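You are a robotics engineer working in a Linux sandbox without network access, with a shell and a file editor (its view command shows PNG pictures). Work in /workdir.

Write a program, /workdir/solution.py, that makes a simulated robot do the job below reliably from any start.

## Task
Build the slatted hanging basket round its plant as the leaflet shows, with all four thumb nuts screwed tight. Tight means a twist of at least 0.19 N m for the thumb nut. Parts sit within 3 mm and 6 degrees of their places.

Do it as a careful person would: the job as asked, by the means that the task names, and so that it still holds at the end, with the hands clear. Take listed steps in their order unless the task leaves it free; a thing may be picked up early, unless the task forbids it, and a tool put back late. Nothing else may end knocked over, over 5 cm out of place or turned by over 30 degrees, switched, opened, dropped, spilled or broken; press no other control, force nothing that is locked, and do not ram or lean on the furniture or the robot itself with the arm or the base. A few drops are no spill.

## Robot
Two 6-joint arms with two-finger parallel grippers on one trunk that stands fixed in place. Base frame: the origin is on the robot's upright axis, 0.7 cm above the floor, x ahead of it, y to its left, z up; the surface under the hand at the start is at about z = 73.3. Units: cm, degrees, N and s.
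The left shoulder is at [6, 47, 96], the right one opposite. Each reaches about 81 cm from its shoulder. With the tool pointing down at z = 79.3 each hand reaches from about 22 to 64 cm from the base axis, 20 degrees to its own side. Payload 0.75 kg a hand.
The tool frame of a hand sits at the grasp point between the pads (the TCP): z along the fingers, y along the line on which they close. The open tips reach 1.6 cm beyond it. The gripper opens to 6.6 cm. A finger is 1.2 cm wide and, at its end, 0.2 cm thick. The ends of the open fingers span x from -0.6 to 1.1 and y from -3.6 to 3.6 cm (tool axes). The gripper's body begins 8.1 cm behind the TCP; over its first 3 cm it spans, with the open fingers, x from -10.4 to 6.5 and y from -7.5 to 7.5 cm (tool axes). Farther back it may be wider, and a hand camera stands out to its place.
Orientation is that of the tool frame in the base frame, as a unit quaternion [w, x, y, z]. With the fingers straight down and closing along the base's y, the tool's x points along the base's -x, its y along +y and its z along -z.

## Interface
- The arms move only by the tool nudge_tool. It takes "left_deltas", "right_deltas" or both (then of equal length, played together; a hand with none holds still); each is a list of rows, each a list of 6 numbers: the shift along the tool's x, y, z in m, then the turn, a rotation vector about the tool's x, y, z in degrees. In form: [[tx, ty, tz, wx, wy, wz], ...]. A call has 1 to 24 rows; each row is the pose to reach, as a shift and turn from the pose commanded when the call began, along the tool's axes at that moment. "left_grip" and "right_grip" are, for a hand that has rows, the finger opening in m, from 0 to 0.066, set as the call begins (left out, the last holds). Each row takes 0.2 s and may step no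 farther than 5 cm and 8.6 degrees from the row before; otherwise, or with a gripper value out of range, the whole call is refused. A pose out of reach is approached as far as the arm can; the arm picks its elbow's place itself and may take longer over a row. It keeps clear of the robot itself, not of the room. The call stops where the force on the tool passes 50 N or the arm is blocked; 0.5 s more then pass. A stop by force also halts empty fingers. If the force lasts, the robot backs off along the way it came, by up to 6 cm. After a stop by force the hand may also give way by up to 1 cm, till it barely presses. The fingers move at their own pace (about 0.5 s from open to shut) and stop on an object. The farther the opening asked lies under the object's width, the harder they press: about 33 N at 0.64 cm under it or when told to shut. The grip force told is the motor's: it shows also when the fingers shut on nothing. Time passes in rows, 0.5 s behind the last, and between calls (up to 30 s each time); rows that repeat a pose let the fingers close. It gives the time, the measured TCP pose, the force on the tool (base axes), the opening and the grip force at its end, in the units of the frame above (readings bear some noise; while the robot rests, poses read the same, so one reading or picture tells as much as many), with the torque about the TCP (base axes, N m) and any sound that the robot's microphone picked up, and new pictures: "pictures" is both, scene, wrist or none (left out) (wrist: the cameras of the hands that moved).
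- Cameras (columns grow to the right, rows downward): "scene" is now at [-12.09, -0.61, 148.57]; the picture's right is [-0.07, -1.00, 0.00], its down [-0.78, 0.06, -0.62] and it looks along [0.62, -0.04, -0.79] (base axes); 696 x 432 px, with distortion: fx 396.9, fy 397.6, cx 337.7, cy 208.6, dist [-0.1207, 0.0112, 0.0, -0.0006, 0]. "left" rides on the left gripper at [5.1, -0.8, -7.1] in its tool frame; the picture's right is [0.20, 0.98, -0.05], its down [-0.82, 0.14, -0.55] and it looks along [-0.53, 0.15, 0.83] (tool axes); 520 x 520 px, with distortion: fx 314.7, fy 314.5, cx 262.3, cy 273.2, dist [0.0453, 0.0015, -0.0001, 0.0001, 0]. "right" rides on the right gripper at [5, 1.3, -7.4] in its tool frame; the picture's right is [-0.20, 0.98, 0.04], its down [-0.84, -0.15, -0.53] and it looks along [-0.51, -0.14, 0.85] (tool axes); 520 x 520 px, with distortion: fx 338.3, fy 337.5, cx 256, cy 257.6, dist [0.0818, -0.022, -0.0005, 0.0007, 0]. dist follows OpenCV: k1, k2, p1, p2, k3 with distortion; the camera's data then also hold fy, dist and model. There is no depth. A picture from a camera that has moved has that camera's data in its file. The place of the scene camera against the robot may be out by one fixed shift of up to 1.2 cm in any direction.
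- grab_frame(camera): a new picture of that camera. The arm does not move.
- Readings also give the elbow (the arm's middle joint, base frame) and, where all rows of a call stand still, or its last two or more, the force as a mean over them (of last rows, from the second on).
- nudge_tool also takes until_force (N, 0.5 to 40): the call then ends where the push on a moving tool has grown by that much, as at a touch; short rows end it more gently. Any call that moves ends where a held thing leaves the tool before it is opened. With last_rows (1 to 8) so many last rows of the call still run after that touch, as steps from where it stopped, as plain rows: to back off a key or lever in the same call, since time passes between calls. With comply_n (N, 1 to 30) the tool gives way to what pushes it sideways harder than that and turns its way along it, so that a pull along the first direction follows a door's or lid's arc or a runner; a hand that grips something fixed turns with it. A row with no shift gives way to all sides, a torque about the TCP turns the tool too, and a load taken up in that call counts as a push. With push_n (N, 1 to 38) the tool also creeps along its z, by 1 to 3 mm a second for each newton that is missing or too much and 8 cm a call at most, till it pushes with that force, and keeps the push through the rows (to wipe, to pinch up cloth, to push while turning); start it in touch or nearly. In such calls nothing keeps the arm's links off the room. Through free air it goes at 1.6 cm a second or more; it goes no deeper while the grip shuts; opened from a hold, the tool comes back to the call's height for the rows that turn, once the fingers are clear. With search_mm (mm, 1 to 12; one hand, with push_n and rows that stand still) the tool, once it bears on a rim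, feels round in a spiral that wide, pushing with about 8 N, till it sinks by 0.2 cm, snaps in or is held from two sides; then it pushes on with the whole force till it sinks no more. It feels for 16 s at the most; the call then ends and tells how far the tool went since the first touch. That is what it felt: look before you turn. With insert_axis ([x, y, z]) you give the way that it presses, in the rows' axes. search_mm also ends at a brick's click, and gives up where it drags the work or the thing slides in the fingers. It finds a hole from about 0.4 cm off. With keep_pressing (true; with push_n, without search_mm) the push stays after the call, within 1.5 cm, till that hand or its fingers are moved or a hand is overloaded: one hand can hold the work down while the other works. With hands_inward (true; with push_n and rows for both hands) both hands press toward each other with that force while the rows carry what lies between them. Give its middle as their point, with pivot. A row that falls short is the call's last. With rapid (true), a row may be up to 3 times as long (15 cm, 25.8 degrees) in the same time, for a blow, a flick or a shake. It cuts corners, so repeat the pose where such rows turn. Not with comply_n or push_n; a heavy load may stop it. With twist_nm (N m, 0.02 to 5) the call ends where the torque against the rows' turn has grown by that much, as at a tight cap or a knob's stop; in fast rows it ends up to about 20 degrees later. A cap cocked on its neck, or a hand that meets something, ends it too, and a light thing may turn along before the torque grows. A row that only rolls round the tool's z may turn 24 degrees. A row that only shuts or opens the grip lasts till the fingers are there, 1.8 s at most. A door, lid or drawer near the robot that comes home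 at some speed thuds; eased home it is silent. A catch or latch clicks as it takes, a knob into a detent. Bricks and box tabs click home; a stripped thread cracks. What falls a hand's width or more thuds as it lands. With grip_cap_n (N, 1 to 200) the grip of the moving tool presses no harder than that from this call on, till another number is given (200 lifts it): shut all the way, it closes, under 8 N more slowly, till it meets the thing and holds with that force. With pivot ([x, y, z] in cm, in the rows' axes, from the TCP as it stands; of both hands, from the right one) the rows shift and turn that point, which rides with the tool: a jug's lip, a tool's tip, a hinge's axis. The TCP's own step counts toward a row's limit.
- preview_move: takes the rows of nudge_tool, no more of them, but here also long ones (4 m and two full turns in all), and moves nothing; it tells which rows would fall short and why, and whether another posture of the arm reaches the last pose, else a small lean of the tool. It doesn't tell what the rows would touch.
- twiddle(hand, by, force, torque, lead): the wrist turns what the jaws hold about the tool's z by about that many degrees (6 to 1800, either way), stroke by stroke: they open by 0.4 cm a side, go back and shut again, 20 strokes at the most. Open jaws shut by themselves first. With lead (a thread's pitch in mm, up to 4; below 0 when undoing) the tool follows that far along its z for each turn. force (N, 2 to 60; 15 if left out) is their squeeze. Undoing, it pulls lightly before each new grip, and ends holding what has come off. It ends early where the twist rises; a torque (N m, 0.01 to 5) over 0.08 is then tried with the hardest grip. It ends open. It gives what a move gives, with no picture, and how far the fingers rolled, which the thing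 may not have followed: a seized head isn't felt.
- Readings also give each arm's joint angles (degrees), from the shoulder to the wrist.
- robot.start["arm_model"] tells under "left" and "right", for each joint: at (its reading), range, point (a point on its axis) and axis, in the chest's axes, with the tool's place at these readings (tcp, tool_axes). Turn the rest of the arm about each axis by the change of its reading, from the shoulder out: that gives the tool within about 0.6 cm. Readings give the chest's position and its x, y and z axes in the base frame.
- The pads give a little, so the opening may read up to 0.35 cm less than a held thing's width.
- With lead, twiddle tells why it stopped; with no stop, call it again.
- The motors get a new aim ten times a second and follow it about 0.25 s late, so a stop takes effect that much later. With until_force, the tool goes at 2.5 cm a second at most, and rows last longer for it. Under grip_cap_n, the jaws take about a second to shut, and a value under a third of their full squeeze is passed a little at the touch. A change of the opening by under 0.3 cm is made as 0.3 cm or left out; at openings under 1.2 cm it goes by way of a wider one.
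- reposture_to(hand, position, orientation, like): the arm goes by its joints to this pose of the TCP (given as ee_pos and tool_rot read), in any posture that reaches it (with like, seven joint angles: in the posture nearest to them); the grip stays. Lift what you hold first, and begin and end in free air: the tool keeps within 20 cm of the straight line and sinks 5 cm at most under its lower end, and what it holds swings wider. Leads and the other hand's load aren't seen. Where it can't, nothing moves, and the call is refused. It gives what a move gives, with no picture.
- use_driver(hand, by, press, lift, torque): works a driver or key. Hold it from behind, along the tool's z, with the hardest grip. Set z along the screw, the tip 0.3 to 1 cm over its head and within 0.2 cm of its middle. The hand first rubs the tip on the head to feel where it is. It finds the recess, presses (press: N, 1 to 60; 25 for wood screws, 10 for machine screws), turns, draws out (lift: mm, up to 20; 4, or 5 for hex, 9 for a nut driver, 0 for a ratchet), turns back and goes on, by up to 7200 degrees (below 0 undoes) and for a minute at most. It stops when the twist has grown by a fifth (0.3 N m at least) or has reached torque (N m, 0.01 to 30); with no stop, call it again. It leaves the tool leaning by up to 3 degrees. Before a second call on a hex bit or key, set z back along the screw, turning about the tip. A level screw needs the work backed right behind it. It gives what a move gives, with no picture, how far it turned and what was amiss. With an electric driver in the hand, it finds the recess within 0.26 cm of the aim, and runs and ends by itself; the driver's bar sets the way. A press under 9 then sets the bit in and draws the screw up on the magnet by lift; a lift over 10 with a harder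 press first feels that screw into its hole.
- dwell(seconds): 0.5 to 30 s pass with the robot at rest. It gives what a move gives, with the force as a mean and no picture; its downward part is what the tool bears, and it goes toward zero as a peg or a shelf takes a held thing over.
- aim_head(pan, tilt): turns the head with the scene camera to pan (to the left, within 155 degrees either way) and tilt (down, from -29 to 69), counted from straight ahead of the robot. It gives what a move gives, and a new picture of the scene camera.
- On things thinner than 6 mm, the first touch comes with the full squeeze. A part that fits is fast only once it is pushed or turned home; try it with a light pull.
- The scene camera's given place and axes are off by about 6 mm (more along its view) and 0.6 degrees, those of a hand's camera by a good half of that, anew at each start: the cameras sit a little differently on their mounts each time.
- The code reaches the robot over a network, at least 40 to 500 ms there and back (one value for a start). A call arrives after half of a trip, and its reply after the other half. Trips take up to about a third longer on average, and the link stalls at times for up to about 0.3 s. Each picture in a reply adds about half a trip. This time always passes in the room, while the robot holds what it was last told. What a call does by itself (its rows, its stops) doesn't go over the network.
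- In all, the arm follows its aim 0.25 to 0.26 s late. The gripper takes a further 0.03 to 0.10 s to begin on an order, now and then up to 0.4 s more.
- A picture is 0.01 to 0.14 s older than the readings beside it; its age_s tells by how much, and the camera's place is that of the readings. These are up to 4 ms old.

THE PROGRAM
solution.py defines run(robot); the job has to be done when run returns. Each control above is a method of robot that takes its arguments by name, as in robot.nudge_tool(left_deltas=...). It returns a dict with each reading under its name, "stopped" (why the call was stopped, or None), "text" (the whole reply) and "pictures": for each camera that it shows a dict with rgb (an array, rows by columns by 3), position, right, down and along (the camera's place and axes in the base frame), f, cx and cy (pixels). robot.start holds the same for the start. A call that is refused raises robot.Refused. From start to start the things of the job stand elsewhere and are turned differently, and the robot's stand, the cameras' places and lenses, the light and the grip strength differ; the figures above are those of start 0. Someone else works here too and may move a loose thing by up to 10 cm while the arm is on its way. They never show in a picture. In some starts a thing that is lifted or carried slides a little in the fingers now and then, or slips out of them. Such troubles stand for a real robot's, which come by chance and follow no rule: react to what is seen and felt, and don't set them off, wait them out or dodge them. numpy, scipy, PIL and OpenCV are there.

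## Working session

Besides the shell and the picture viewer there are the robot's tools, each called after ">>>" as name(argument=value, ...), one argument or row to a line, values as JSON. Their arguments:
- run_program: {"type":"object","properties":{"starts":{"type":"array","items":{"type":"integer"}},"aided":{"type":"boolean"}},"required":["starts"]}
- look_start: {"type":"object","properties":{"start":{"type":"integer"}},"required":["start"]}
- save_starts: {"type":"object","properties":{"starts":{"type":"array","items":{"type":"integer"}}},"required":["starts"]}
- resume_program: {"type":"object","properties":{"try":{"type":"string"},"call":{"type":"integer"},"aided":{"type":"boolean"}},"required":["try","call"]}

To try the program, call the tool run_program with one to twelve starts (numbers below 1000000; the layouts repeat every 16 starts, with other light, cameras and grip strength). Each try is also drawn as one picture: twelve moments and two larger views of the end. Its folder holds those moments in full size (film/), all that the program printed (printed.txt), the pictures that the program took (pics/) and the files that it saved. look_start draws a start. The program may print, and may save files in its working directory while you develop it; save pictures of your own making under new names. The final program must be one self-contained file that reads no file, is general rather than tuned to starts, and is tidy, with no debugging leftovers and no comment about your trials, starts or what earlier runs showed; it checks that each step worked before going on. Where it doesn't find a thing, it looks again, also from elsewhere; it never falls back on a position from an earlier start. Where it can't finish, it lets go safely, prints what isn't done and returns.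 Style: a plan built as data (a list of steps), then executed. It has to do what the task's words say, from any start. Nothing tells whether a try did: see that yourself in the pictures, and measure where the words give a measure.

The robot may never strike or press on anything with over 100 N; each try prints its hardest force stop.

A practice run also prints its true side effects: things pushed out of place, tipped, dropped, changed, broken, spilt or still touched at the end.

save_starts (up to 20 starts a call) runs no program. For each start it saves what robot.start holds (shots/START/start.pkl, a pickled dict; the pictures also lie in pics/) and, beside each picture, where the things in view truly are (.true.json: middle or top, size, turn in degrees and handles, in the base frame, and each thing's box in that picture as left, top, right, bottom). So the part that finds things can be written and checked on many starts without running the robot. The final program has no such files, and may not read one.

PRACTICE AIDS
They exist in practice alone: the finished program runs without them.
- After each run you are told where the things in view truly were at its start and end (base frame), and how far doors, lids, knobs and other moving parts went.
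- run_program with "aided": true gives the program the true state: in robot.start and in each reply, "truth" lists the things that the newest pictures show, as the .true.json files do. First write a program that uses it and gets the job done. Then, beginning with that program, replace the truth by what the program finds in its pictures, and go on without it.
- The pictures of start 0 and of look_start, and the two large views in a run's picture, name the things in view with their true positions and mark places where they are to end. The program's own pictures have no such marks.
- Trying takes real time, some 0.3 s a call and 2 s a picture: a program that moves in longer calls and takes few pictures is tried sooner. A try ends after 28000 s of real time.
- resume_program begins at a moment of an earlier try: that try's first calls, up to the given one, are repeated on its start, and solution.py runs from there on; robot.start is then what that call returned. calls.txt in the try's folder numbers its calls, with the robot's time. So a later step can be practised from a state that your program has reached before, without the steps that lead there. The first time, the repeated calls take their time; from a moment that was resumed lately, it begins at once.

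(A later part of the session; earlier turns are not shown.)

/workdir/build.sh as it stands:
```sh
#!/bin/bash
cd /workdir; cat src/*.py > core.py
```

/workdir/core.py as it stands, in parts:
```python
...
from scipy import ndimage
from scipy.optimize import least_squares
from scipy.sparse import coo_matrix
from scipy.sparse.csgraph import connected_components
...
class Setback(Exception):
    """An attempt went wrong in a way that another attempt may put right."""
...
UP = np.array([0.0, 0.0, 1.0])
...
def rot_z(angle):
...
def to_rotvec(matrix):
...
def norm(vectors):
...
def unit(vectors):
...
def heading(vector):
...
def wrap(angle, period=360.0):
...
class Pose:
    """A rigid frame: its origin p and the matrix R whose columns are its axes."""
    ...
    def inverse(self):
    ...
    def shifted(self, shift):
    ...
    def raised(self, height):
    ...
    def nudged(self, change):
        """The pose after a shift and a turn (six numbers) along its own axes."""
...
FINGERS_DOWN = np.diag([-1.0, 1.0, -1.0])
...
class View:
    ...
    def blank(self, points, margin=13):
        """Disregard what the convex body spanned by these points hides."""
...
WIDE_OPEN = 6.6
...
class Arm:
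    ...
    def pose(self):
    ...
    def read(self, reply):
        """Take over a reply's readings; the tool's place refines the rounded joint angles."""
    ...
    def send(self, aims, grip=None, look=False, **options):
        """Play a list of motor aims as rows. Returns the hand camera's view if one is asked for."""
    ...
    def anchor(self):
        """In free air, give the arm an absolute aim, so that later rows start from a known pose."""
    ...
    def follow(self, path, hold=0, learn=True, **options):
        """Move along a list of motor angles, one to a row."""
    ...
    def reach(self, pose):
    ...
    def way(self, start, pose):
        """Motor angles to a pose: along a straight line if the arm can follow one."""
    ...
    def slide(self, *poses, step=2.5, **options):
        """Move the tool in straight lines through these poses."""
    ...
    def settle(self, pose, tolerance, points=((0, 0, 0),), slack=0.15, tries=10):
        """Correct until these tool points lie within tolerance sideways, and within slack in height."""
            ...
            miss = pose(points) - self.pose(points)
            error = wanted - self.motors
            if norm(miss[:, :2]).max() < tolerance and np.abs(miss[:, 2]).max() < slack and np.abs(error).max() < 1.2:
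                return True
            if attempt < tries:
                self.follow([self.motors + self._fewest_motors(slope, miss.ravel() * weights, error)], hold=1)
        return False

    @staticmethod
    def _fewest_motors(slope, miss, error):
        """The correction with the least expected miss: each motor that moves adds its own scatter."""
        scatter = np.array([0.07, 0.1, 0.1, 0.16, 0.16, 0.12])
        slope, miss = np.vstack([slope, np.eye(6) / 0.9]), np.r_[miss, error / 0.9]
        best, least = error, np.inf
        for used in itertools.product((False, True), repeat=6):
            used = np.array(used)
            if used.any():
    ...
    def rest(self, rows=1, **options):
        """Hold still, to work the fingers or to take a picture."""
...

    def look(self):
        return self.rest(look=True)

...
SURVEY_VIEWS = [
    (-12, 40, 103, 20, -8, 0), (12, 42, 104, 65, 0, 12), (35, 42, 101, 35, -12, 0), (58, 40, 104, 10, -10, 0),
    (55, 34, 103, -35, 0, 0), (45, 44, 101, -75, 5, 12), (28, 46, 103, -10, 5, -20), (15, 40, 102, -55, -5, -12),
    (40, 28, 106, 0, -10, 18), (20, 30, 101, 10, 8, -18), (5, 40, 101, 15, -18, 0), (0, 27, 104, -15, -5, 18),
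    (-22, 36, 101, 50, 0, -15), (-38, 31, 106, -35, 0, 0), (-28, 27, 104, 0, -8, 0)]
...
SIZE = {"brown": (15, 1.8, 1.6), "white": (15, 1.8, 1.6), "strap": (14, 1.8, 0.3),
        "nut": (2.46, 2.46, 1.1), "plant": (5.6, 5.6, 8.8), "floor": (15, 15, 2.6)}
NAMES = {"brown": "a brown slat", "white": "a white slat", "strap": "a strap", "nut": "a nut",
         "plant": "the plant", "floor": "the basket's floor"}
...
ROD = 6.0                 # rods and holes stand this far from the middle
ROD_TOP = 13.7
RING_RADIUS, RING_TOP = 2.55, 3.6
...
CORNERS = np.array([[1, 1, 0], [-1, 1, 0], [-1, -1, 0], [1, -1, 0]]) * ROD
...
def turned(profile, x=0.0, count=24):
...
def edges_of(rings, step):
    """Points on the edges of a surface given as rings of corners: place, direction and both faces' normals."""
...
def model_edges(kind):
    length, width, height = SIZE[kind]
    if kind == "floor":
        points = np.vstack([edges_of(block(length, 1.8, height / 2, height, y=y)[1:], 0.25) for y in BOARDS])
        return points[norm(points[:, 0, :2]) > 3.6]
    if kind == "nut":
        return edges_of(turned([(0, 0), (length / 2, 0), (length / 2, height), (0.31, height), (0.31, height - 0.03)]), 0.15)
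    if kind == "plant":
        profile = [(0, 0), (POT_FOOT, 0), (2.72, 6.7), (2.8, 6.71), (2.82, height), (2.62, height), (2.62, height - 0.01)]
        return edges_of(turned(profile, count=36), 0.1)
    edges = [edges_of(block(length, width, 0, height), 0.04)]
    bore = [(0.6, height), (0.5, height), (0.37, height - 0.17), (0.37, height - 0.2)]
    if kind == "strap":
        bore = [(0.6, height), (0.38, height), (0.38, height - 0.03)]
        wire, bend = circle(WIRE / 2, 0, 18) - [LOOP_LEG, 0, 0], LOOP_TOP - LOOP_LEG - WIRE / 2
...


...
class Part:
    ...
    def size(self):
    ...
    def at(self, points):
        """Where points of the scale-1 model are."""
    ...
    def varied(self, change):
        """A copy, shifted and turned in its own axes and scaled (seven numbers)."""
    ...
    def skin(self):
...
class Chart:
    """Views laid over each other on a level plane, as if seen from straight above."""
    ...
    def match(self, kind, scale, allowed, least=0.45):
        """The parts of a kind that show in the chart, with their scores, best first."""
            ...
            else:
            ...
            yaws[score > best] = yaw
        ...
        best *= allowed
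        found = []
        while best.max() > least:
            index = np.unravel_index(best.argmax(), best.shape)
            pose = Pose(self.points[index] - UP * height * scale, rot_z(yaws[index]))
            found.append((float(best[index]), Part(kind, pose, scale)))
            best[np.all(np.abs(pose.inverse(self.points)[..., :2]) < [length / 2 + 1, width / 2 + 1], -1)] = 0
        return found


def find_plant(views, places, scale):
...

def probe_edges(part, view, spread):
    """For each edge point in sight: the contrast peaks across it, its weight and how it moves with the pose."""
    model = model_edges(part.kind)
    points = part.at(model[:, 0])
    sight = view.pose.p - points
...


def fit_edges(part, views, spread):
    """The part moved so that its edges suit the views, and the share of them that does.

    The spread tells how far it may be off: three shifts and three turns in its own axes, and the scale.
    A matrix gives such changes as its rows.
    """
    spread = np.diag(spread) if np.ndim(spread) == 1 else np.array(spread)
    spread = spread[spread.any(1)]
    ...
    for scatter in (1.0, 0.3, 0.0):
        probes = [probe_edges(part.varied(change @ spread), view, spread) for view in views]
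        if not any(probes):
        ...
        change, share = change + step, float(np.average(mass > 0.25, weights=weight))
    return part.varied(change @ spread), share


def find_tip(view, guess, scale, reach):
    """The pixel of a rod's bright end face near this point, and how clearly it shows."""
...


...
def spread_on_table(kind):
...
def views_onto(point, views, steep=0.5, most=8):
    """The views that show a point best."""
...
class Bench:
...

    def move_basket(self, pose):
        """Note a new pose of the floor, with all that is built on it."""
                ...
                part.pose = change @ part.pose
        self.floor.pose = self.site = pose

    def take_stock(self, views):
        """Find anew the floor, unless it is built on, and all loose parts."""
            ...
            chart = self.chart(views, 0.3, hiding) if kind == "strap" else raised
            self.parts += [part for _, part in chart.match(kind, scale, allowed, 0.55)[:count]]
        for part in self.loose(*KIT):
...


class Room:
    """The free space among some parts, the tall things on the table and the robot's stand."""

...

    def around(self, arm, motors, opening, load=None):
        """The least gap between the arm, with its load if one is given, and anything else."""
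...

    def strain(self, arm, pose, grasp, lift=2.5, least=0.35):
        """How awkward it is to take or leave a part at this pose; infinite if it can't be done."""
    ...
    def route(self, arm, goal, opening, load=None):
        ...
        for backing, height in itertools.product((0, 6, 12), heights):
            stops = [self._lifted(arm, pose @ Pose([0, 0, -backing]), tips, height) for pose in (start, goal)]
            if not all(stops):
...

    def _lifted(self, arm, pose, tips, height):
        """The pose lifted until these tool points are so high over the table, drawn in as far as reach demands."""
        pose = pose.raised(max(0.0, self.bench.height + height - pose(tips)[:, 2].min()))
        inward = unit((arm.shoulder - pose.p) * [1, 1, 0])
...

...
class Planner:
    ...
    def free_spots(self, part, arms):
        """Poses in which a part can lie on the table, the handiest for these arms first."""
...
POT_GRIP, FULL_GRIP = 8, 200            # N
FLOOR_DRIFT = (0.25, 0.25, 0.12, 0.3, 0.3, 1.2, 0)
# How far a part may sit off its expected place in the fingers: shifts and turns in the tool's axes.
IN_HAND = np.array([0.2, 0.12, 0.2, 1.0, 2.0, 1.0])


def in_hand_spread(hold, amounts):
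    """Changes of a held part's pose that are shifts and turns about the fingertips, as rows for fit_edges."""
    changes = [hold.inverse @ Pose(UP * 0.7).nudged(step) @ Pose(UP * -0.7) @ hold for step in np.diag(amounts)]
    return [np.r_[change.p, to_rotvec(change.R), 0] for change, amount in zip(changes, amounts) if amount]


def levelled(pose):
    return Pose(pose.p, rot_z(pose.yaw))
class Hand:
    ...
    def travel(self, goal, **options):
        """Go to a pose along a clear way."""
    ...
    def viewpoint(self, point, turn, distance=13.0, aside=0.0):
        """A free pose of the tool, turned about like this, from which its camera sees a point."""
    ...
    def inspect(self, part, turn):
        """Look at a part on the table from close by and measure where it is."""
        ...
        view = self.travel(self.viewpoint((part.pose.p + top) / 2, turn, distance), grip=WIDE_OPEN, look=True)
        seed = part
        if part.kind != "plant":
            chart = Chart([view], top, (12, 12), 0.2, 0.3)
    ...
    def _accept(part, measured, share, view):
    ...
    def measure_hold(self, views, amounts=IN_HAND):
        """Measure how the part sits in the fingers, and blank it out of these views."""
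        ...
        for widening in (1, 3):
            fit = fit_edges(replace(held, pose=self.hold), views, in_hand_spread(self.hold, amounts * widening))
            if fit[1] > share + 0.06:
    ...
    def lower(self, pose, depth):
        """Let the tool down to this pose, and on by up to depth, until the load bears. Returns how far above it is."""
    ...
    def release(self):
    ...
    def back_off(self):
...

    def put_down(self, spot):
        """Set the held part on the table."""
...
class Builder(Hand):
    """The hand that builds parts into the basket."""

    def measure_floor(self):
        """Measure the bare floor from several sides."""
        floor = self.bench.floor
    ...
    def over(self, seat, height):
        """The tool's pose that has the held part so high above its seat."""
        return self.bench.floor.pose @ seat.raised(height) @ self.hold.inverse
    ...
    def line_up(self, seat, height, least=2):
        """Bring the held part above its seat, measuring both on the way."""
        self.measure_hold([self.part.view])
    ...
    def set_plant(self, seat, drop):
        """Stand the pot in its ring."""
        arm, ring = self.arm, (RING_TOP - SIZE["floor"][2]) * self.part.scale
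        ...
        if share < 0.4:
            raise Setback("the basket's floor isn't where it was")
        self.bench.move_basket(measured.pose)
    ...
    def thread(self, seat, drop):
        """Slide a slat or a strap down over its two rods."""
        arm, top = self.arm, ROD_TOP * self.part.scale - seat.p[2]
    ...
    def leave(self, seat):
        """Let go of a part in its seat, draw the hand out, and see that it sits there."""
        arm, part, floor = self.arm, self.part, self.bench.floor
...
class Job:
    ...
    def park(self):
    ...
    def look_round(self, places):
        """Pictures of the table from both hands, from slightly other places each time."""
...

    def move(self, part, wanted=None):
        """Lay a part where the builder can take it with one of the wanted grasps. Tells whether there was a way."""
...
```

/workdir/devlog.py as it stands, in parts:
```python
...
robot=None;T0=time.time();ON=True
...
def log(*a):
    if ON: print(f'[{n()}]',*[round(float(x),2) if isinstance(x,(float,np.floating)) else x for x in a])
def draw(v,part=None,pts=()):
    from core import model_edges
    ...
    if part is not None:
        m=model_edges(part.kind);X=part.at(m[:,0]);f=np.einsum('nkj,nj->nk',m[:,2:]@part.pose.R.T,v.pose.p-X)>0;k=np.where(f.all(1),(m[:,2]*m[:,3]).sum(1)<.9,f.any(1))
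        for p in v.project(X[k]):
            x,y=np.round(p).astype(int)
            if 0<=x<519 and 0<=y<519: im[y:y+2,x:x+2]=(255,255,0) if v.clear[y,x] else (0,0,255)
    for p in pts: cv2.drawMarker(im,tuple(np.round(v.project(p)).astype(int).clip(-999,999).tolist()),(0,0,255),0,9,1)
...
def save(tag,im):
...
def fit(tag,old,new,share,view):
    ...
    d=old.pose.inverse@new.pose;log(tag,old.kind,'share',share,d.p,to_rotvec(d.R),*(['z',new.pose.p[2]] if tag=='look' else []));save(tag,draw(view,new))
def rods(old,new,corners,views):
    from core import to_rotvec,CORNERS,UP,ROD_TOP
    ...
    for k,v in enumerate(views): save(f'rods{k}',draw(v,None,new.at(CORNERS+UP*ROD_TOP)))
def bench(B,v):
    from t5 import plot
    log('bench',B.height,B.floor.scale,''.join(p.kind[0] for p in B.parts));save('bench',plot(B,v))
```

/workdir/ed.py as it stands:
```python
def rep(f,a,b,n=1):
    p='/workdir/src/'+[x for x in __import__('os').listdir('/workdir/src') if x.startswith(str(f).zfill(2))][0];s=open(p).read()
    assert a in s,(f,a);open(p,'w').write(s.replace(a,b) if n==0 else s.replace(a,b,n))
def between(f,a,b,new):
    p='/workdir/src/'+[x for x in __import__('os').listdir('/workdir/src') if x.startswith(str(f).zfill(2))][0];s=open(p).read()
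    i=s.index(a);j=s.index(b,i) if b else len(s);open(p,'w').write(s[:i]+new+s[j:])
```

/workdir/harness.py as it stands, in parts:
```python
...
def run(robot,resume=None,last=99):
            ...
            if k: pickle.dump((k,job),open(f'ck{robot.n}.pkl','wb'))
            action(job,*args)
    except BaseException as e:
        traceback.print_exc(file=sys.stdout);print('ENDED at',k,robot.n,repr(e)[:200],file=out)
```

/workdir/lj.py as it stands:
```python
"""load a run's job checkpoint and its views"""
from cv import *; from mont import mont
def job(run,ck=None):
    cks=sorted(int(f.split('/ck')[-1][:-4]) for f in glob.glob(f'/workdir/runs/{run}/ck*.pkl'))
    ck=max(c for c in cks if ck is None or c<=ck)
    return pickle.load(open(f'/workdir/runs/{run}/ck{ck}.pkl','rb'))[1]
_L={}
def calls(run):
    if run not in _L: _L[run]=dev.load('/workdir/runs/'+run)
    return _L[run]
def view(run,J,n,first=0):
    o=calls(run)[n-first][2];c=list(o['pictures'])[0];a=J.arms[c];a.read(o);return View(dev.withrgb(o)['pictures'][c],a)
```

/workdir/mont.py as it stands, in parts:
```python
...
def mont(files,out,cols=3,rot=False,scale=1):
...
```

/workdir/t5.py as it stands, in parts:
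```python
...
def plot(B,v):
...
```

View /workdir/tmp/m.jpg

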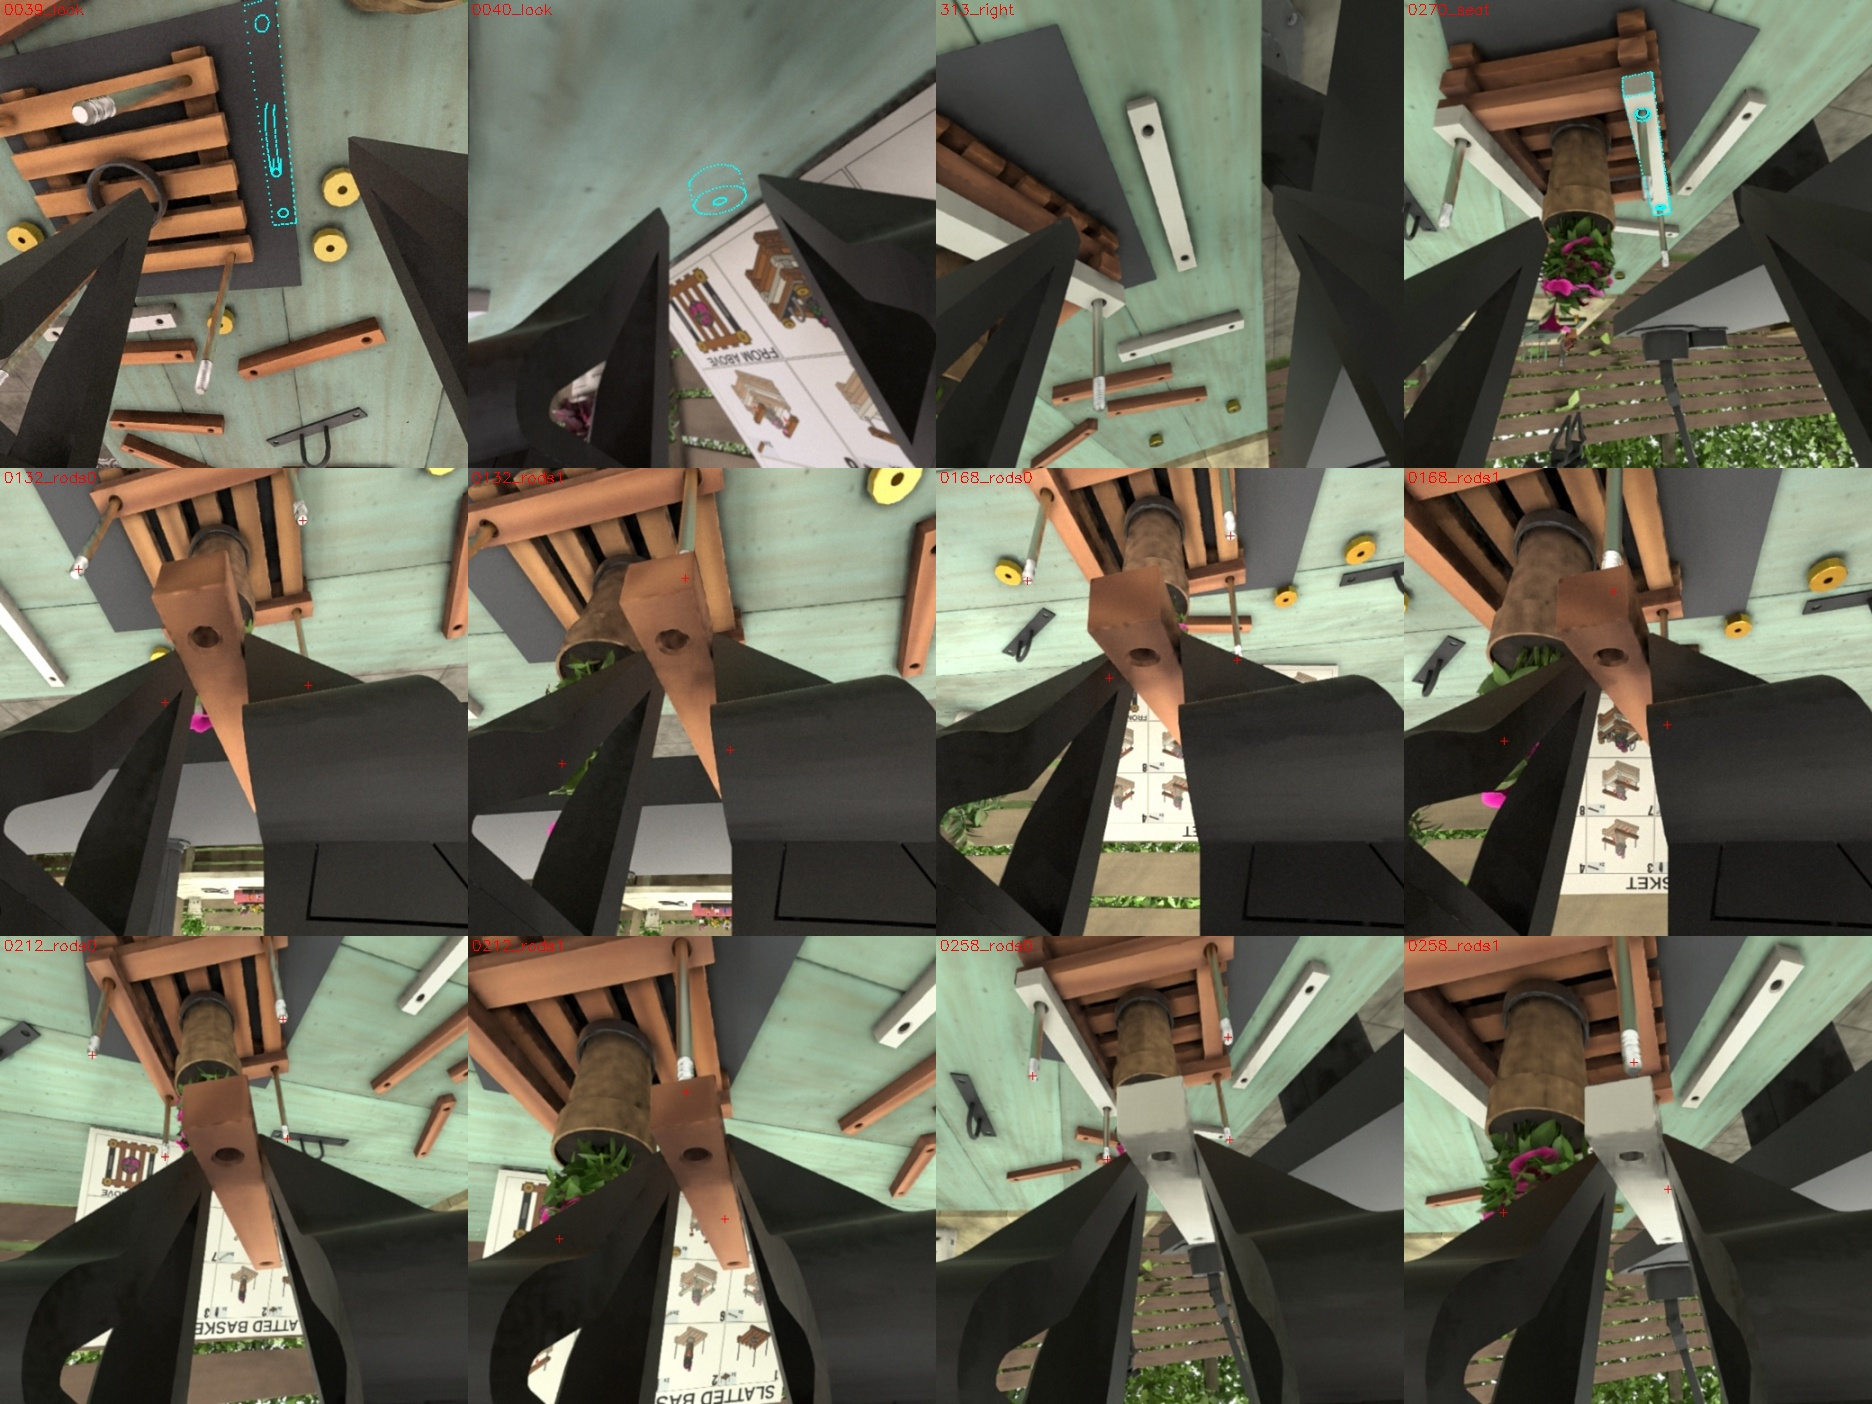

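```bash
cd /workdir; python - <<'E'
from ed import *
between(50,'def find_tip',None,'')
rep(50,'def probe_edges(part, view, spread):','def probe_edges(part, view, spread, model):')
rep(50,'    model = model_edges(part.kind)\n','')
rep(50,'def fit_edges(part, views, spread):','def fit_edges(part, views, spread, models=None):')
rep(50,'''    A matrix gives such changes as its rows.
    """
''','''    A matrix gives such changes as its rows. models may give, for each view, the edges to look for.
    """
    models = models or [model_edges(part.kind)] * len(views)
''')
rep(50,'view, spread) for view in views]','view, spread, model) for view, model in zip(views, models)]')
rep(50,'    return part.varied(change @ spread), share\n\n\n','    return part.varied(change @ spread), share\n\n')
rep(0,'from scipy.optimize import least_squares\n','')
rep(40,'''    if kind == "nut":
        return edges_of''','''    if kind == "rods":
        rod = turned([*((0.3, z) for z in (2.6, 5.8, 9, 11, 12.2, 13, ROD_TOP - 0.07)), (0.23, ROD_TOP), (0, ROD_TOP)])
        return np.vstack([edges_of(rod + corner, 0.03) for corner in CORNERS])
    if kind == "nut":
        return edges_of''')
rep(40,'"floor": (15, 15, 2.6)}','"floor": (15, 15, 2.6), "rods": (12, 12, 13.7)}')
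rep(60,'''    def around(self''','''    def hides(self, points, eye):
        """Which of these points are hidden from an eye."""
        start, ray = (points - self.middles[:, None]) @ self.axes, unit(eye - points) @ self.axes + 1e-9
        halves = (self.halves + np.outer(self.radii, [1, 1, 0]) - 0.03)[:, None]
        entry, leave = np.sort([(-halves - start) / ray, (halves - start) / ray], 0)
        return ((entry.max(-1) < leave.min(-1)) & (entry.max(-1) > 0)).any(0)

    def around(self''')
rep(60,'''    def move_basket''','''    def fit_basket(self, views, spread):
        """The floor moved so that it, its rods and the slats and straps on them suit the views, and the share that does."""
        floor, built = self.floor, [part for part in self.parts if part.built]
        edges = [model_edges("floor"), model_edges("rods")]
        for part in built:
            if part.kind not in ("plant", "nut"):
                seat, own = floor.pose.inverse @ part.pose, model_edges(part.kind)[::2]
                own = own[np.hypot(np.abs(own[:, 0, 0]) - ROD, own[:, 0, 1]) > 0.7] @ seat.R.T
                own[:, 0] += seat.p / floor.scale
                edges.append(own)
        return fit_edges(floor, views, spread, self.edges_in_sight(floor, np.vstack(edges), views))

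    def edges_in_sight(self, part, edges, views):
        room = Room(self, [self.floor, *(other for other in self.parts if other.built and other is not part)])
        return [edges[~room.hides(part.at(edges[:, 0]), view.pose.p)] for view in views]

    def move_basket''')
between(60,'            self.parts += [part for _, part in chart.match','class Room','''            found = []
            for score, part in chart.match(kind, scale, allowed)[:count + 4]:
                part.pose.p[2] = self.height
                part, share = fit_edges(part, views_onto(part.pose.p, views, most=4), spread_on_table(kind))
                found += [(score + 2 * share, part)] * (share > 0.35)
            self.parts += [part for _, part in sorted(found, key=lambda one: -one[0])[:count]]


''')
rep(20,'''    def look(self):''','''    def roll(self, angle, step=23.5, wait=0, **options):
        """After some rows' wait, turn the last joint alone to this angle."""
        angles = np.linspace(self.aim[5], angle, int(np.ceil(abs(angle - self.aim[5]) / step)) + 1)[1:]
        return self.send([self.aim] * wait + [np.r_[self.aim[:5], value] for value in angles], **options)

    def look(self):''')
between(80,'        seed = part\n','    @staticmethod','''        seeds = [part]
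        if part.kind != "plant":
            chart = Chart([view], top, (12, 12), 0.2, 0.3)
            for _, found in chart.match(part.kind, part.scale, norm(chart.points - top) < 1.8, 0.3)[:1]:
                skew = 0 if part.kind == "nut" else wrap(found.pose.yaw - part.pose.yaw, 180)
                seeds.append(replace(part, pose=Pose(found.pose.p, rot_z(part.pose.yaw + skew))))
        fits = [fit_edges(seed, [view], spread_on_table(part.kind)) for seed in seeds]
        self._accept(part, *max(fits, key=lambda fit: fit[1]), view)

''')
between(80,'FLOOR_DRIFT','def levelled','''# How far a part may sit off its expected place in the fingers: shifts and turns in the tool's axes.
IN_HAND = np.array([0.2, 0.12, 0.2, 1.0, 2.0, 1.0])


def spread_about(centre, amounts):
    """Shifts and turns about a frame given in a part's own frame, as rows for fit_edges."""
    changes = [centre.nudged(step) @ centre.inverse for step in np.diag(amounts) if step.any()]
    return [np.r_[change.p, to_rotvec(change.R), 0] for change in changes]


''')
rep(80,'in_hand_spread(self.hold, amounts * widening)','spread_about(self.hold.inverse @ Pose(UP * 0.7), amounts * widening)')
E
./build.sh; python - <<'E'
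p='/workdir/devlog.py';s=open(p).read()
s=s.replace("def draw(v,part=None,pts=()):","def draw(v,part=None,pts=(),m=None):").replace("m=model_edges(part.kind);","m=model_edges(part.kind) if m is None else m;")
i=s.index('def rods');j=s.index('def bench')
s=s[:i]+'''def basket(B,old,new,share,views):
    from core import to_rotvec,UP,ROD_TOP,Pose,model_edges
    t=Pose(UP*ROD_TOP*new.scale);d=(old@t).inverse@new.pose@t;log('basket',share,d.p,to_rotvec(d.R))
    ims=[draw(v,new,m=m) for v,m in zip(views[-2:],B.edges_in_sight(new,np.vstack([model_edges('floor'),model_edges('rods')]),views[-2:]))]
    for k,im in enumerate(ims): save(f'basket{k}',im)
    return ims
'''+s[j:]
s=s.replace('im[y:y+2,x:x+2]','im[y:y+2,x:x+1]')
open(p,'w').write(s)
E
cat > t10.py <<'E'
from lj import *; import time
o=[]
for run,ns in (('013_start5',(75,97,132,168)),('013_start22',(99,122,167,212,236,258))):
    ref=job(run,ns[0]-20).bench.floor.pose
    for n in ns:
        J=job(run,n);B=J.bench;F=B.floor;ms=[m for m in range(n-4,n+1) if calls(run)[m][2]['pictures']][-2:];vs=[view(run,J,m) for m in ms]
        R=rot_z(F.pose.yaw-ref.yaw)@ref.R;t=F.at(UP*ROD_TOP);t[2]=ref(UP*ROD_TOP*F.scale)[2];B.move_basket(Pose(t-R@UP*ROD_TOP*F.scale,R))
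        T=vs[1].tool;S=Part('brown',Pose(T([0,0,1])-UP*.9,rot_z(T.yaw+180))@Pose([4.3,0,0]),F.scale*1.05)
        for v in vs: v.blank((v.tool@T.inverse)(S.skin()),21)
        sp=spread_about(Pose(UP*ROD_TOP*F.scale),(.25,.25,.1,.3,.3,1));print(n);t0=time.time()
        for w in ([vs[0]],[vs[1]],vs):
            G,sh=B.fit_basket(w,sp);ims=devlog.basket(B,F.pose,G,sh,w)
        if n in(132,168,258): o+=[i[:330] for i in ims]
print(time.time()-t0)
mont(o,'tmp/m.jpg',2,scale=1.4)
E
python t10.py
```

```text
75
[0] basket 0.9 [-0.   -0.08 -0.01] [ 0.27 -0.02 -0.13]
[0] basket 0.98 [ 0.13 -0.09  0.07] [0.01 0.11 0.03]
[0] basket 0.92 [-0.   -0.08 -0.02] [ 0.24  0.02 -0.17]
97
[0] basket 0.87 [ 0.06 -0.06 -0.04] [ 0.3  -0.06  0.36]
[0] basket 0.9 [ 0.06 -0.06  0.02] [0.02 0.02 0.36]
[0] basket 0.86 [ 0.06 -0.07 -0.04] [ 0.24 -0.09  0.36]
132
[0] basket 0.77 [-0.08 -0.05 -0.1 ] [0.34 0.03 0.69]
[0] basket 0.87 [-0.08 -0.09 -0.01] [0.15 0.04 0.73]
[0] basket 0.78 [-0.08 -0.05 -0.08] [0.28 0.1  0.62]
168
[0] basket 0.84 [ 0.01 -0.11 -0.06] [0.31 0.15 0.19]
[0] basket 0.87 [-0.01 -0.14 -0.12] [ 0.18 -0.05  0.14]
[0] basket 0.85 [ 0.01 -0.12 -0.07] [0.31 0.18 0.23]
99
[0] basket 0.88 [-0.02 -0.07 -0.06] [ 0.09  0.07 -0.07]
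[0] basket 0.95 [-0.01 -0.05 -0.04] [-0.02  0.06  0.03]
[0] basket 0.89 [-0.01 -0.07 -0.06] [ 0.12  0.07 -0.  ]
122
[0] basket 0.85 [ 0.26 -0.   -0.03] [-0.06 -0.01 -0.31]
[0] basket 0.9 [ 0.28  0.   -0.04] [ 0.01 -0.   -0.4 ]
[0] basket 0.85 [ 0.27 -0.02 -0.05] [ 0.01 -0.01 -0.41]
167
[0] basket 0.79 [ 0.08  0.08 -0.04] [ 0.05 -0.23 -0.35]
[0] basket 0.8 [ 0.09  0.09 -0.06] [ 0.   -0.01 -0.15]
[0] basket 0.78 [ 0.09  0.08 -0.06] [ 0.01 -0.15 -0.32]
212
[0] basket 0.81 [-0.   -0.05 -0.07] [-0.02 -0.09 -0.34]
[0] basket 0.84 [ 0.03 -0.   -0.02] [ 0.11 -0.03  0.09]
[0] basket 0.8 [-0.   -0.05 -0.07] [ 0.06 -0.16 -0.37]
236
[0] basket 0.82 [-0.11  0.03 -0.07] [0.18 0.03 0.28]
[0] basket 0.91 [-0.11  0.08 -0.08] [-0.01 -0.08  0.49]
[0] basket 0.83 [-0.11  0.03 -0.07] [ 0.2  -0.06  0.36]
258
[0] basket 0.76 [-0.25  0.03 -0.09] [ 0.02 -0.05  0.13]
[0] basket 0.84 [-0.18  0.06 -0.08] [-0.09  0.06 -0.02]
[0] basket 0.74 [-0.23  0.03 -0.08] [ 0.08 -0.05  0.25]
0.5248157978057861
```

View /workdir/tmp/m.jpg

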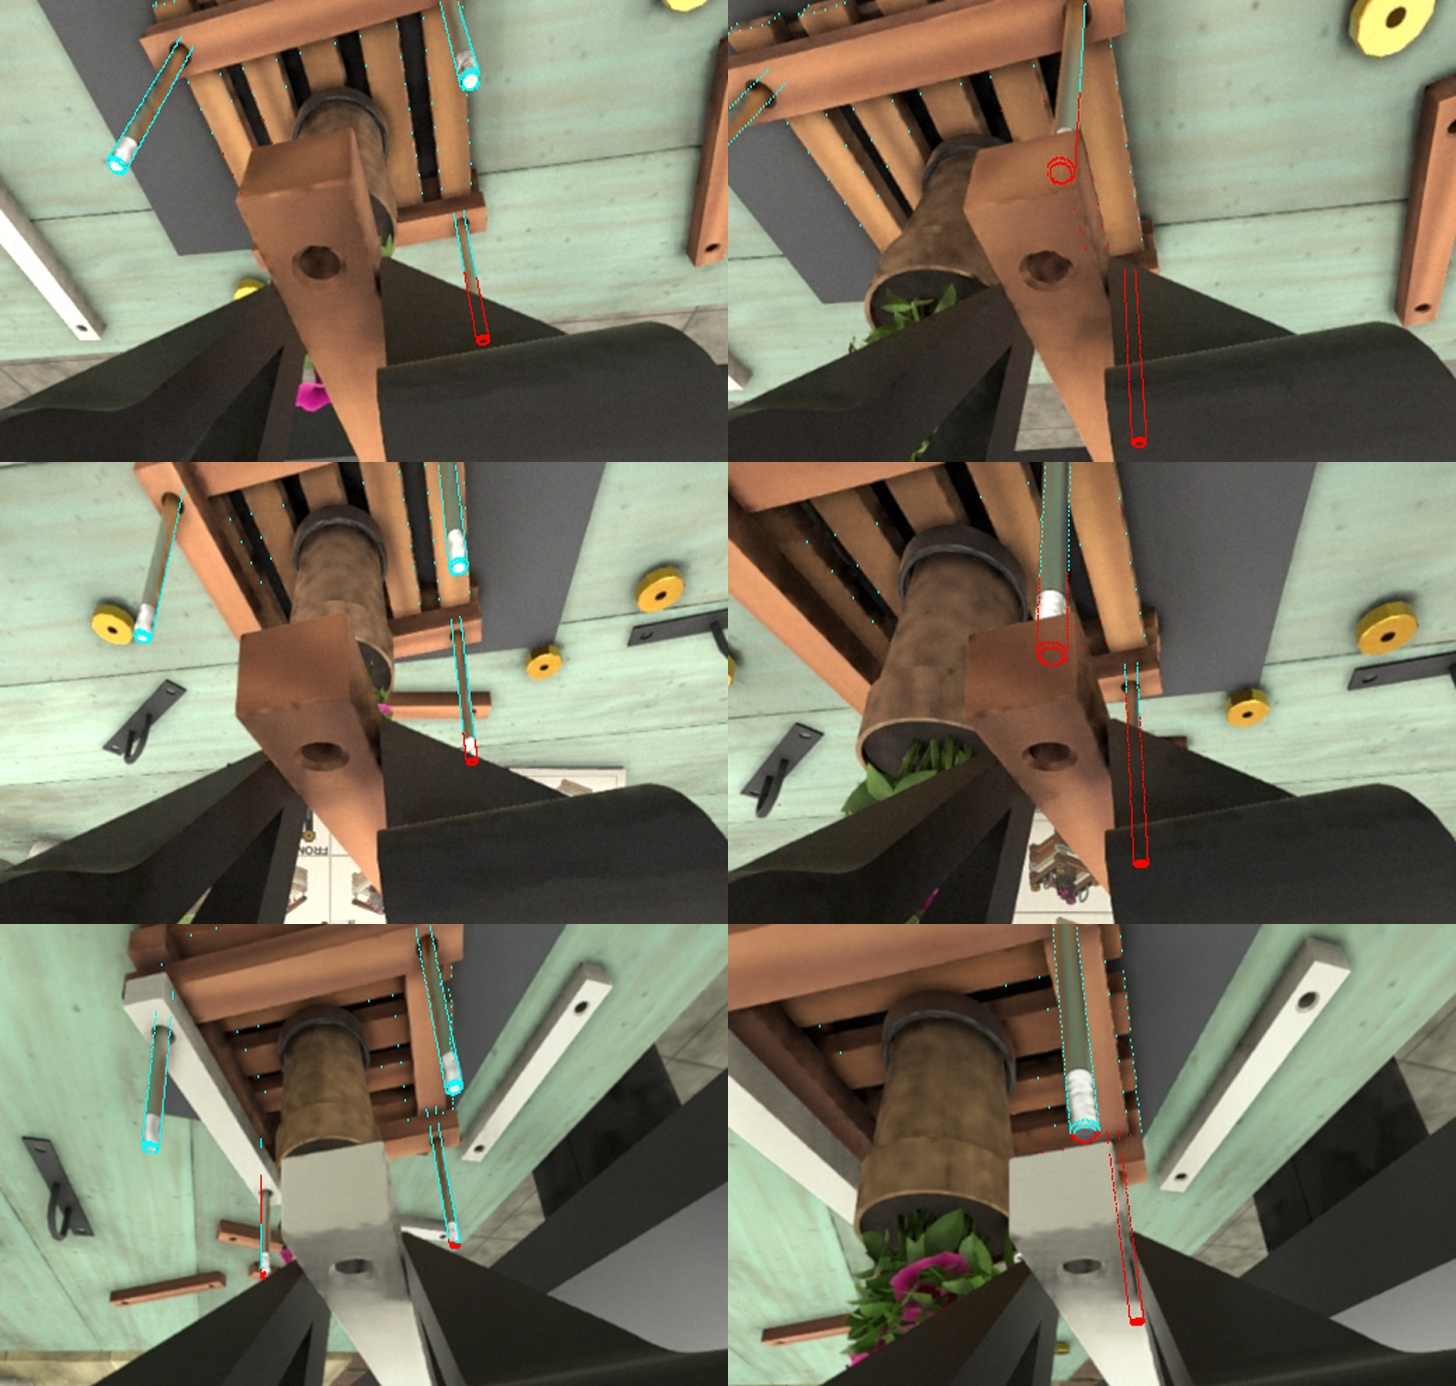

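```bash
cd /workdir; cat > src/85_build.py <<'E'

# ---------------------------------------------------------------- building

TIGHT = 0.3               # N m that the nuts are given, well above the 0.19 asked for
# Sideways shifts and turns with which one try after another is aimed at a hole.
TRIES = [(0, 0, 0), (0, 0, 0), (0.1, 0, 0), (-0.1, 0, 0), (0, 0.07, 0.6), (0, -0.07, -0.6), (0, 0.1, 0), (0, -0.1, 0)]


class Builder(Hand):
    """The hand that builds parts into the basket."""

    def measure_floor(self):
        """Measure the bare floor from several sides."""
        floor = self.bench.floor
        facing = heading(floor.pose.p - self.arm.shoulder)
        self.inspect(floor, rot_z(facing) @ FINGERS_DOWN)
        views = [floor.view] + [self.view_basket(rot_z(facing + yaw) @ FINGERS_DOWN) for yaw in (-50, 50)]
        measured, share = self.bench.fit_basket(views, (0.2, 0.2, 0.2, 0.7, 0.7, 1, 0))
        dev.basket(self.bench, floor.pose, measured, share, views)  # DEV
        if share < 0.55:
            raise Setback("the basket's floor isn't where it was")
        self.bench.move_basket(measured.pose)
        self.bench.site = measured.pose

    def view_basket(self, turn):
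        return self.travel(self.viewpoint(self.bench.floor.at(UP * ROD_TOP), turn, 11), grip=WIDE_OPEN, look=True)

    def measure_basket(self, views):
        """Find where the basket has slid to since it was last measured."""
        bench, floor, site = self.bench, self.bench.floor, self.bench.site
        top = Pose(UP * ROD_TOP * floor.scale)
        middle = [*floor.pose(top.p)[:2], site(top.p)[2]]
        bench.move_basket(Pose(middle, rot_z(floor.pose.yaw - site.yaw) @ site.R) @ top.inverse)
        measured, share = floor, 0.0
        for drift in (0.25, 0.7):
            fit = bench.fit_basket(views, spread_about(top, (drift, drift, 0.1, 0.3, 0.3, 5 * drift)))
            if fit[1] > share + 0.05:
                measured, share = fit
        dev.basket(bench, floor.pose, measured, share, views)  # DEV
        if share < 0.5:
            raise Setback("the basket isn't where it was")
        bench.move_basket(measured.pose)

    def over(self, seat, height):
        """The tool's pose that has the held part so high above its seat."""
        return self.bench.floor.pose @ seat.raised(height) @ self.hold.inverse

    def line_up(self, seat, height):
        """Bring the held part above its seat, measuring both on the way."""
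        tool, floor = self.over(seat, height), self.bench.floor
        aside = np.sign(tool.inverse(floor.pose.p)[1]) * 2.5
        views = [self.travel(self.viewpoint(floor.at(UP * ROD_TOP), tool.R, 11, aside), look=True),
                 self.travel(tool, look=True)]
        self.measure_hold(views)
        self.measure_basket(views)

    def set_plant(self, seat, drop):
        """Stand the pot in its ring."""
        arm, ring = self.arm, (RING_TOP - SIZE["floor"][2]) * self.part.scale
        self.measure_hold([self.part.view])
        self.travel(self.over(seat, 13))
        for x, y, _ in TRIES:
            view = arm.slide(self.over(seat, ring + 1.2), step=1.5, hold=2, look=True)
            self.measure_hold([view])
            aimed = seat.shifted([2 * x, 2 * y, 0])
            arm.slide(self.over(aimed, ring + 0.4), step=0.5, hold=1)
            arm.settle(self.over(aimed, ring + 0.4), 0.06, [self.hold.p], slack=0.25, tries=6)
            if self.lower(self.over(aimed, 0), 0.6) < 0.6:
                return self.leave(seat)
        raise Setback("the pot doesn't go into its ring")

    def thread(self, seat, drop):
        """Slide a slat or a strap down over its two rods."""
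        top = ROD_TOP * self.part.scale - seat.p[2]
        self.measure_hold([self.part.view])
        for x, y, yaw in TRIES:
            self.line_up(seat, top + 2.2)
            ahead = -np.sign(self.hold.R[0, 0])
            if self._enter(seat @ Pose([x, y * ahead, 0], rot_z(yaw)), top):
                self.arm.slide(self.over(seat, min(drop + 0.15, top - 0.9)), step=0.8, hold=1, learn=False)
                dev.log("down", drop, self.arm.pose.p - self.over(seat, drop + 0.15).p, self.arm.force)  # DEV
                return self.leave(seat)
            self.arm.slide(self.arm.pose.raised(2.5), step=0.8, learn=False)
        raise Setback(f"{NAMES[self.part.kind]} doesn't go over its rods")

    def _enter(self, seat, top):
        """Lower the held part onto the rods' ends. Tells whether both went into its holes."""
        arm, before = self.arm, self.hold
        holes = self.hold(np.array([[-ROD, 0, 0], [ROD, 0, 0]]) * self.part.scale)
        arm.slide(self.over(seat, top + 0.45), step=0.6, hold=1)
        good = arm.settle(self.over(seat, top + 0.35), 0.045, holes)
        dev.log("settled", good, (arm.pose(holes) - self.over(seat, top + 0.35)(holes)).ravel())  # DEV
        for depth in (0.3, 0.9):
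            tool = self.over(seat, top - depth)
            view = arm.slide(tool, step=0.35, hold=1, learn=False, look=depth > 0.5)
            dev.log("depth", depth, (arm.pose(holes) - tool(holes)).ravel(), arm.force)  # DEV
            if arm.pose.p[2] - tool.p[2] + arm.force[2] / 40 > 0.55:
                return False
        self.measure_hold([view])
        return abs(to_rotvec(before.R.T @ self.hold.R)[1]) < 2.8

    def leave(self, seat):
        """Let go of a part in its seat, draw the hand out, and see that it sits there."""
        arm, part, floor = self.arm, self.part, self.bench.floor
        part.pose, part.built = floor.pose @ seat, True
        self.release()
        if part.kind == "plant":
            self.back_off()
        else:
            arm.slide(arm.pose.raised(max(2.5, floor.at(UP * ROD_TOP)[2] + 3 - arm.pose.p[2])), step=1.5)
        view = self.travel(self.viewpoint(part.pose(UP * part.size[2] / 2), arm.pose.R, 16), grip=WIDE_OPEN, look=True)
        self.measure_basket([view])
        edges = self.bench.edges_in_sight(part, model_edges(part.kind), [view])
        measured, share = fit_edges(part, [view], (0.06, 0.06, 0.4, 0.5, 2, 0.4, 0), edges)
        dev.fit("seat", part, measured, share, view)  # DEV

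    def turning_range(self, tool):
        """The widest run of the last joint's angles in which the hand stays clear of the plant and the leaflet."""
        room = Room(self.bench, [part for part in self.bench.parts if part.kind == "plant"])
        motors = self.arm.reach(tool)
        angles = np.arange(-160, 161, 8)
        runs = ndimage.label([room.around(self.arm, np.r_[motors[:5], angle], 3.5) > 0.2 for angle in angles])[0]
        if not runs.any():
            raise Setback("there is no room to turn a nut")
        return angles[runs == np.bincount(runs[runs > 0]).argmax()][[0, -1]]

    def screw_on(self, seat, drop):
        """Start the held nut on its rod and turn it tight."""
        arm, nut, floor = self.arm, self.part, self.bench.floor
        self.measure_hold([nut.view])
        first, last = self.turning_range(self.over(seat, 0))
        seat = seat @ Pose(R=rot_z(arm.reach(self.over(seat, 0))[5] - first))
        self.line_up(seat, drop + 2.2)
        dev.log("range", first, last, "hold", self.hold.p, to_rotvec(self.hold.R))  # DEV
        arm.slide(self.over(seat, drop + 0.45), step=0.6, hold=1)
        arm.settle(self.over(seat, drop + 0.35), 0.04, [self.hold.p])
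        arm.slide(self.over(seat, drop - 0.3), step=0.3, hold=1, learn=False)
        dev.log("pressed", arm.pose.p - self.over(seat, drop).p, arm.force)  # DEV
        arm.roll(last)
        dev.log("turned", arm.pose.p - self.over(seat, drop).p, arm.force, arm.torque)  # DEV
        nut.pose, nut.built, self.part = floor.pose @ seat.raised(drop - 0.1), True, None
        for stroke in range(30):
            view = arm.roll(first, wait=2, grip=nut.size[1] + 0.9, look=True)
            measured, share = fit_edges(nut, [view], (0.15, 0.15, 0.1, 0, 0, 0, 0))
            dev.fit("nut", nut, measured, share, view)  # DEV
            self.bench.move_basket(floor.pose.shifted((measured.pose.p - nut.pose.p) * [1, 1, 0]))
            self.measure_basket([view])
            measured, share = fit_edges(nut, [view], (0.01, 0.01, 0.15, 0, 0, 0, 0))
            nut.pose = floor.pose @ seat.raised(floor.pose.inverse(measured.pose.p)[2] - seat.p[2])
            tool = Pose(nut.pose(self.grasp.tool.p), self.over(seat, 0).R)
            dev.log("to go", floor.pose.inverse(nut.pose.p)[2] - seat.p[2], share, "off", tool.inverse(arm.pose.p))  # DEV
            arm.settle(tool, 0.1, slack=0.12, tries=3)
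            try:
                arm.roll(last, 23.5 if floor.pose.inverse(nut.pose.p)[2] - seat.p[2] > 0.25 else 8, wait=3, grip=0, twist_nm=TIGHT)
            except Setback as stop:
                dev.log(stop, dev.robot.last["text"])  # DEV
                break
            dev.log("stroke", stroke, arm.gap, arm.force, arm.torque, arm.motors[5] - last)  # DEV
        arm.rest(3)
        dev.log("after", arm.force, arm.torque, arm.motors[5])  # DEV
        arm.rest(2, grip=self.grasp.opening)
        arm.slide(arm.pose.raised(3.5))
        arm.anchor()

E
python - <<'E'
from ed import *
rep(60,'np.outer(self.radii, [1, 1, 0]) - 0.03','np.outer(self.radii, [0.8, 0.8, 0]) - 0.03')
rep(60,'& (entry.max(-1) > 0))','& (leave.min(-1) > 0))')
rep(60,'self.floor.pose = self.site = pose','self.floor.pose = pose')
rep(90,'''    def move(self''','''    def recover(self):
        """After a setback: empty the hand, and see anew where everything is."""
        if self.busy:
            self.hands[self.busy].give_up()
        if self.bench:
            self.park()
            self.bench.take_stock(self.look_round(SURVEY_VIEWS[::2]))
            dev.bench(self.bench, None)  # DEV

    def move(self''')
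rep(80,'''    def put_down(self''','''    def give_up(self):
        """Draw back from whatever the hand was doing, and lay down what it still holds."""
        arm = self.arm
        if self.part and arm.gap < 0.15:
            self.release()
        arm.follow(arm.way(arm.motors, self.planner.room().lifted(arm, arm.pose.raised(3))), learn=False)
        arm.anchor()
        if self.part:
            room = self.planner.room(self.part)
            self.put_down(next(spot for spot in self.planner.free_spots(self.part, [arm])
                               if room.strain(arm, spot, self.grasp, least=0.7) < np.inf))

    def put_down(self''')
rep(60,'''    def _lifted(self, arm, pose, tips, height):
        """The pose lifted until these tool points are so high over the table, drawn in as far as reach demands."""
''','''    def lifted(self, arm, pose, tips=((0, 0, 0),), height=0.0):
        """The pose lifted until these tool points are so high over the table, drawn in as far as reach demands."""
''')
rep(60,'self._lifted','self.lifted')
E
python - <<'E'
p='/workdir/devlog.py';s=open(p).read()
s=s.replace(";save('bench',plot(B,v))",";v and save('bench',plot(B,v))")
open(p,'w').write(s)
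p='/workdir/harness.py';s=open(p).read()
s=s.replace('''            action(job,*args)
''','''            for t in range(3):
                try:
                    if t: job.recover()
                    action(job,*args);break
                except Setback as e:
                    devlog.log('!!! SETBACK',e);print('setback',k,robot.n,e,file=out)
                    if t==2: raise
''')
open(p,'w').write(s)
E
./build.sh; python t5.py | cut -c1-130 | awk 'NR%2==1'
```

```text
0 1.005 f0.2 p0.7 b0.1 b0.3 b0.2 b0.2 b0.2 b0.3 b0.2 b0.2 w0.3 w0.3 w0.3 w0.1 s0.1 s0.2 n n n n 8s
1 1.001 f0.1 p0.2 b0.0 b0.1 b0.1 b0.1 b0.1 b0.0 b0.1 b0.0 w0.0 w0.0 w0.1 w0.1 s0.0 s0.1 n n n n 6s
2 1.003 f0.7 p0.5 b0.8 b0.9 b0.9 b0.5 b0.7 b0.4 b0.9 b0.4 w0.8 w0.6 w0.4 w0.3 s0.8 s0.5 n n n n 7s
3 0.995 f0.6 p0.8 b1.1 b0.7 b0.8 b0.9 b1.0 b0.5 b0.8 b0.8 w0.6 w0.7 w0.5 w0.5 s1.0 s0.7 n n n n 7s
4 1.0 f0.3 p1.6 b0.4 b0.2 b0.4 b0.4 b0.4 b0.4 b0.4 b0.4 w0.4 w0.4 w0.4 w0.4 s0.3 s0.3 n n n n 7s
5 1.0 f0.3 p0.3 b0.1 b0.2 b0.2 b0.2 b0.2 b0.3 b0.4 b0.3 w0.1 w0.2 w0.3 w0.4 s0.1 s0.3 n n n n 7s
6 0.998 f0.2 p0.2 b0.1 b0.2 b0.2 b0.1 b0.2 b0.2 b0.3 b0.1 w0.3 w0.2 w0.2 w0.2 s0.1 s0.3 n n n n 7s
7 1.002 f0.4 p0.5 b0.4 b0.3 b0.5 b0.6 b0.5 b0.4 b0.6 b0.6 w0.3 w0.3 w0.3 w0.6 s0.3 s0.5 n n n n 7s
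8 0.998 f0.2 p0.2 b0.2 b0.2 b0.2 b0.2 b0.2 b0.3 b0.3 b0.4 w0.4 w0.2 w0.4 w0.3 s0.4 s0.3 n n n n 7s
9 1.002 f0.0 p0.1 b0.1 b0.0 b0.3 b0.1 b0.1 b0.2 b0.1 b0.1 w0.2 w0.2 w0.1 w0.1 s0.2 s0.1 n n n n 7s
10 0.999 f0.2 p0.3 b0.2 b0.3 b0.3 b0.1 b0.3 b0.1 b0.4 b0.3 w0.1 w0.3 w0.2 w0.4 s0.2 s0.4 n n n n 8s
11 0.999 f0.9 p1.2 b0.7 b0.9 b1.1 b0.7 b1.1 b1.1 b0.6 b1.0 w0.6 w1.2 w1.0 w0.8 s1.0 s1.2 n n n n 8s
12 0.999 f0.8 p0.5 b1.0 b1.2 b1.0 b1.1 b0.6 b0.6 b0.9 b0.8 w0.7 w0.9 w1.4 w1.2 s1.3 s0.7 n n n n 7s
13 1.001 f0.2 p0.2 b0.2 b0.1 b0.1 b0.2 b0.1 b0.3 b0.2 b0.2 w0.1 w0.2 w0.0 w0.0 s0.2 s0.1 n n n n 7s
14 0.999 f0.1 p0.3 b0.2 b0.2 b0.3 b0.3 b0.2 b0.3 b0.3 b0.2 w0.2 w0.2 w0.2 w0.3 s0.2 s0.2 n n n n 7s
```

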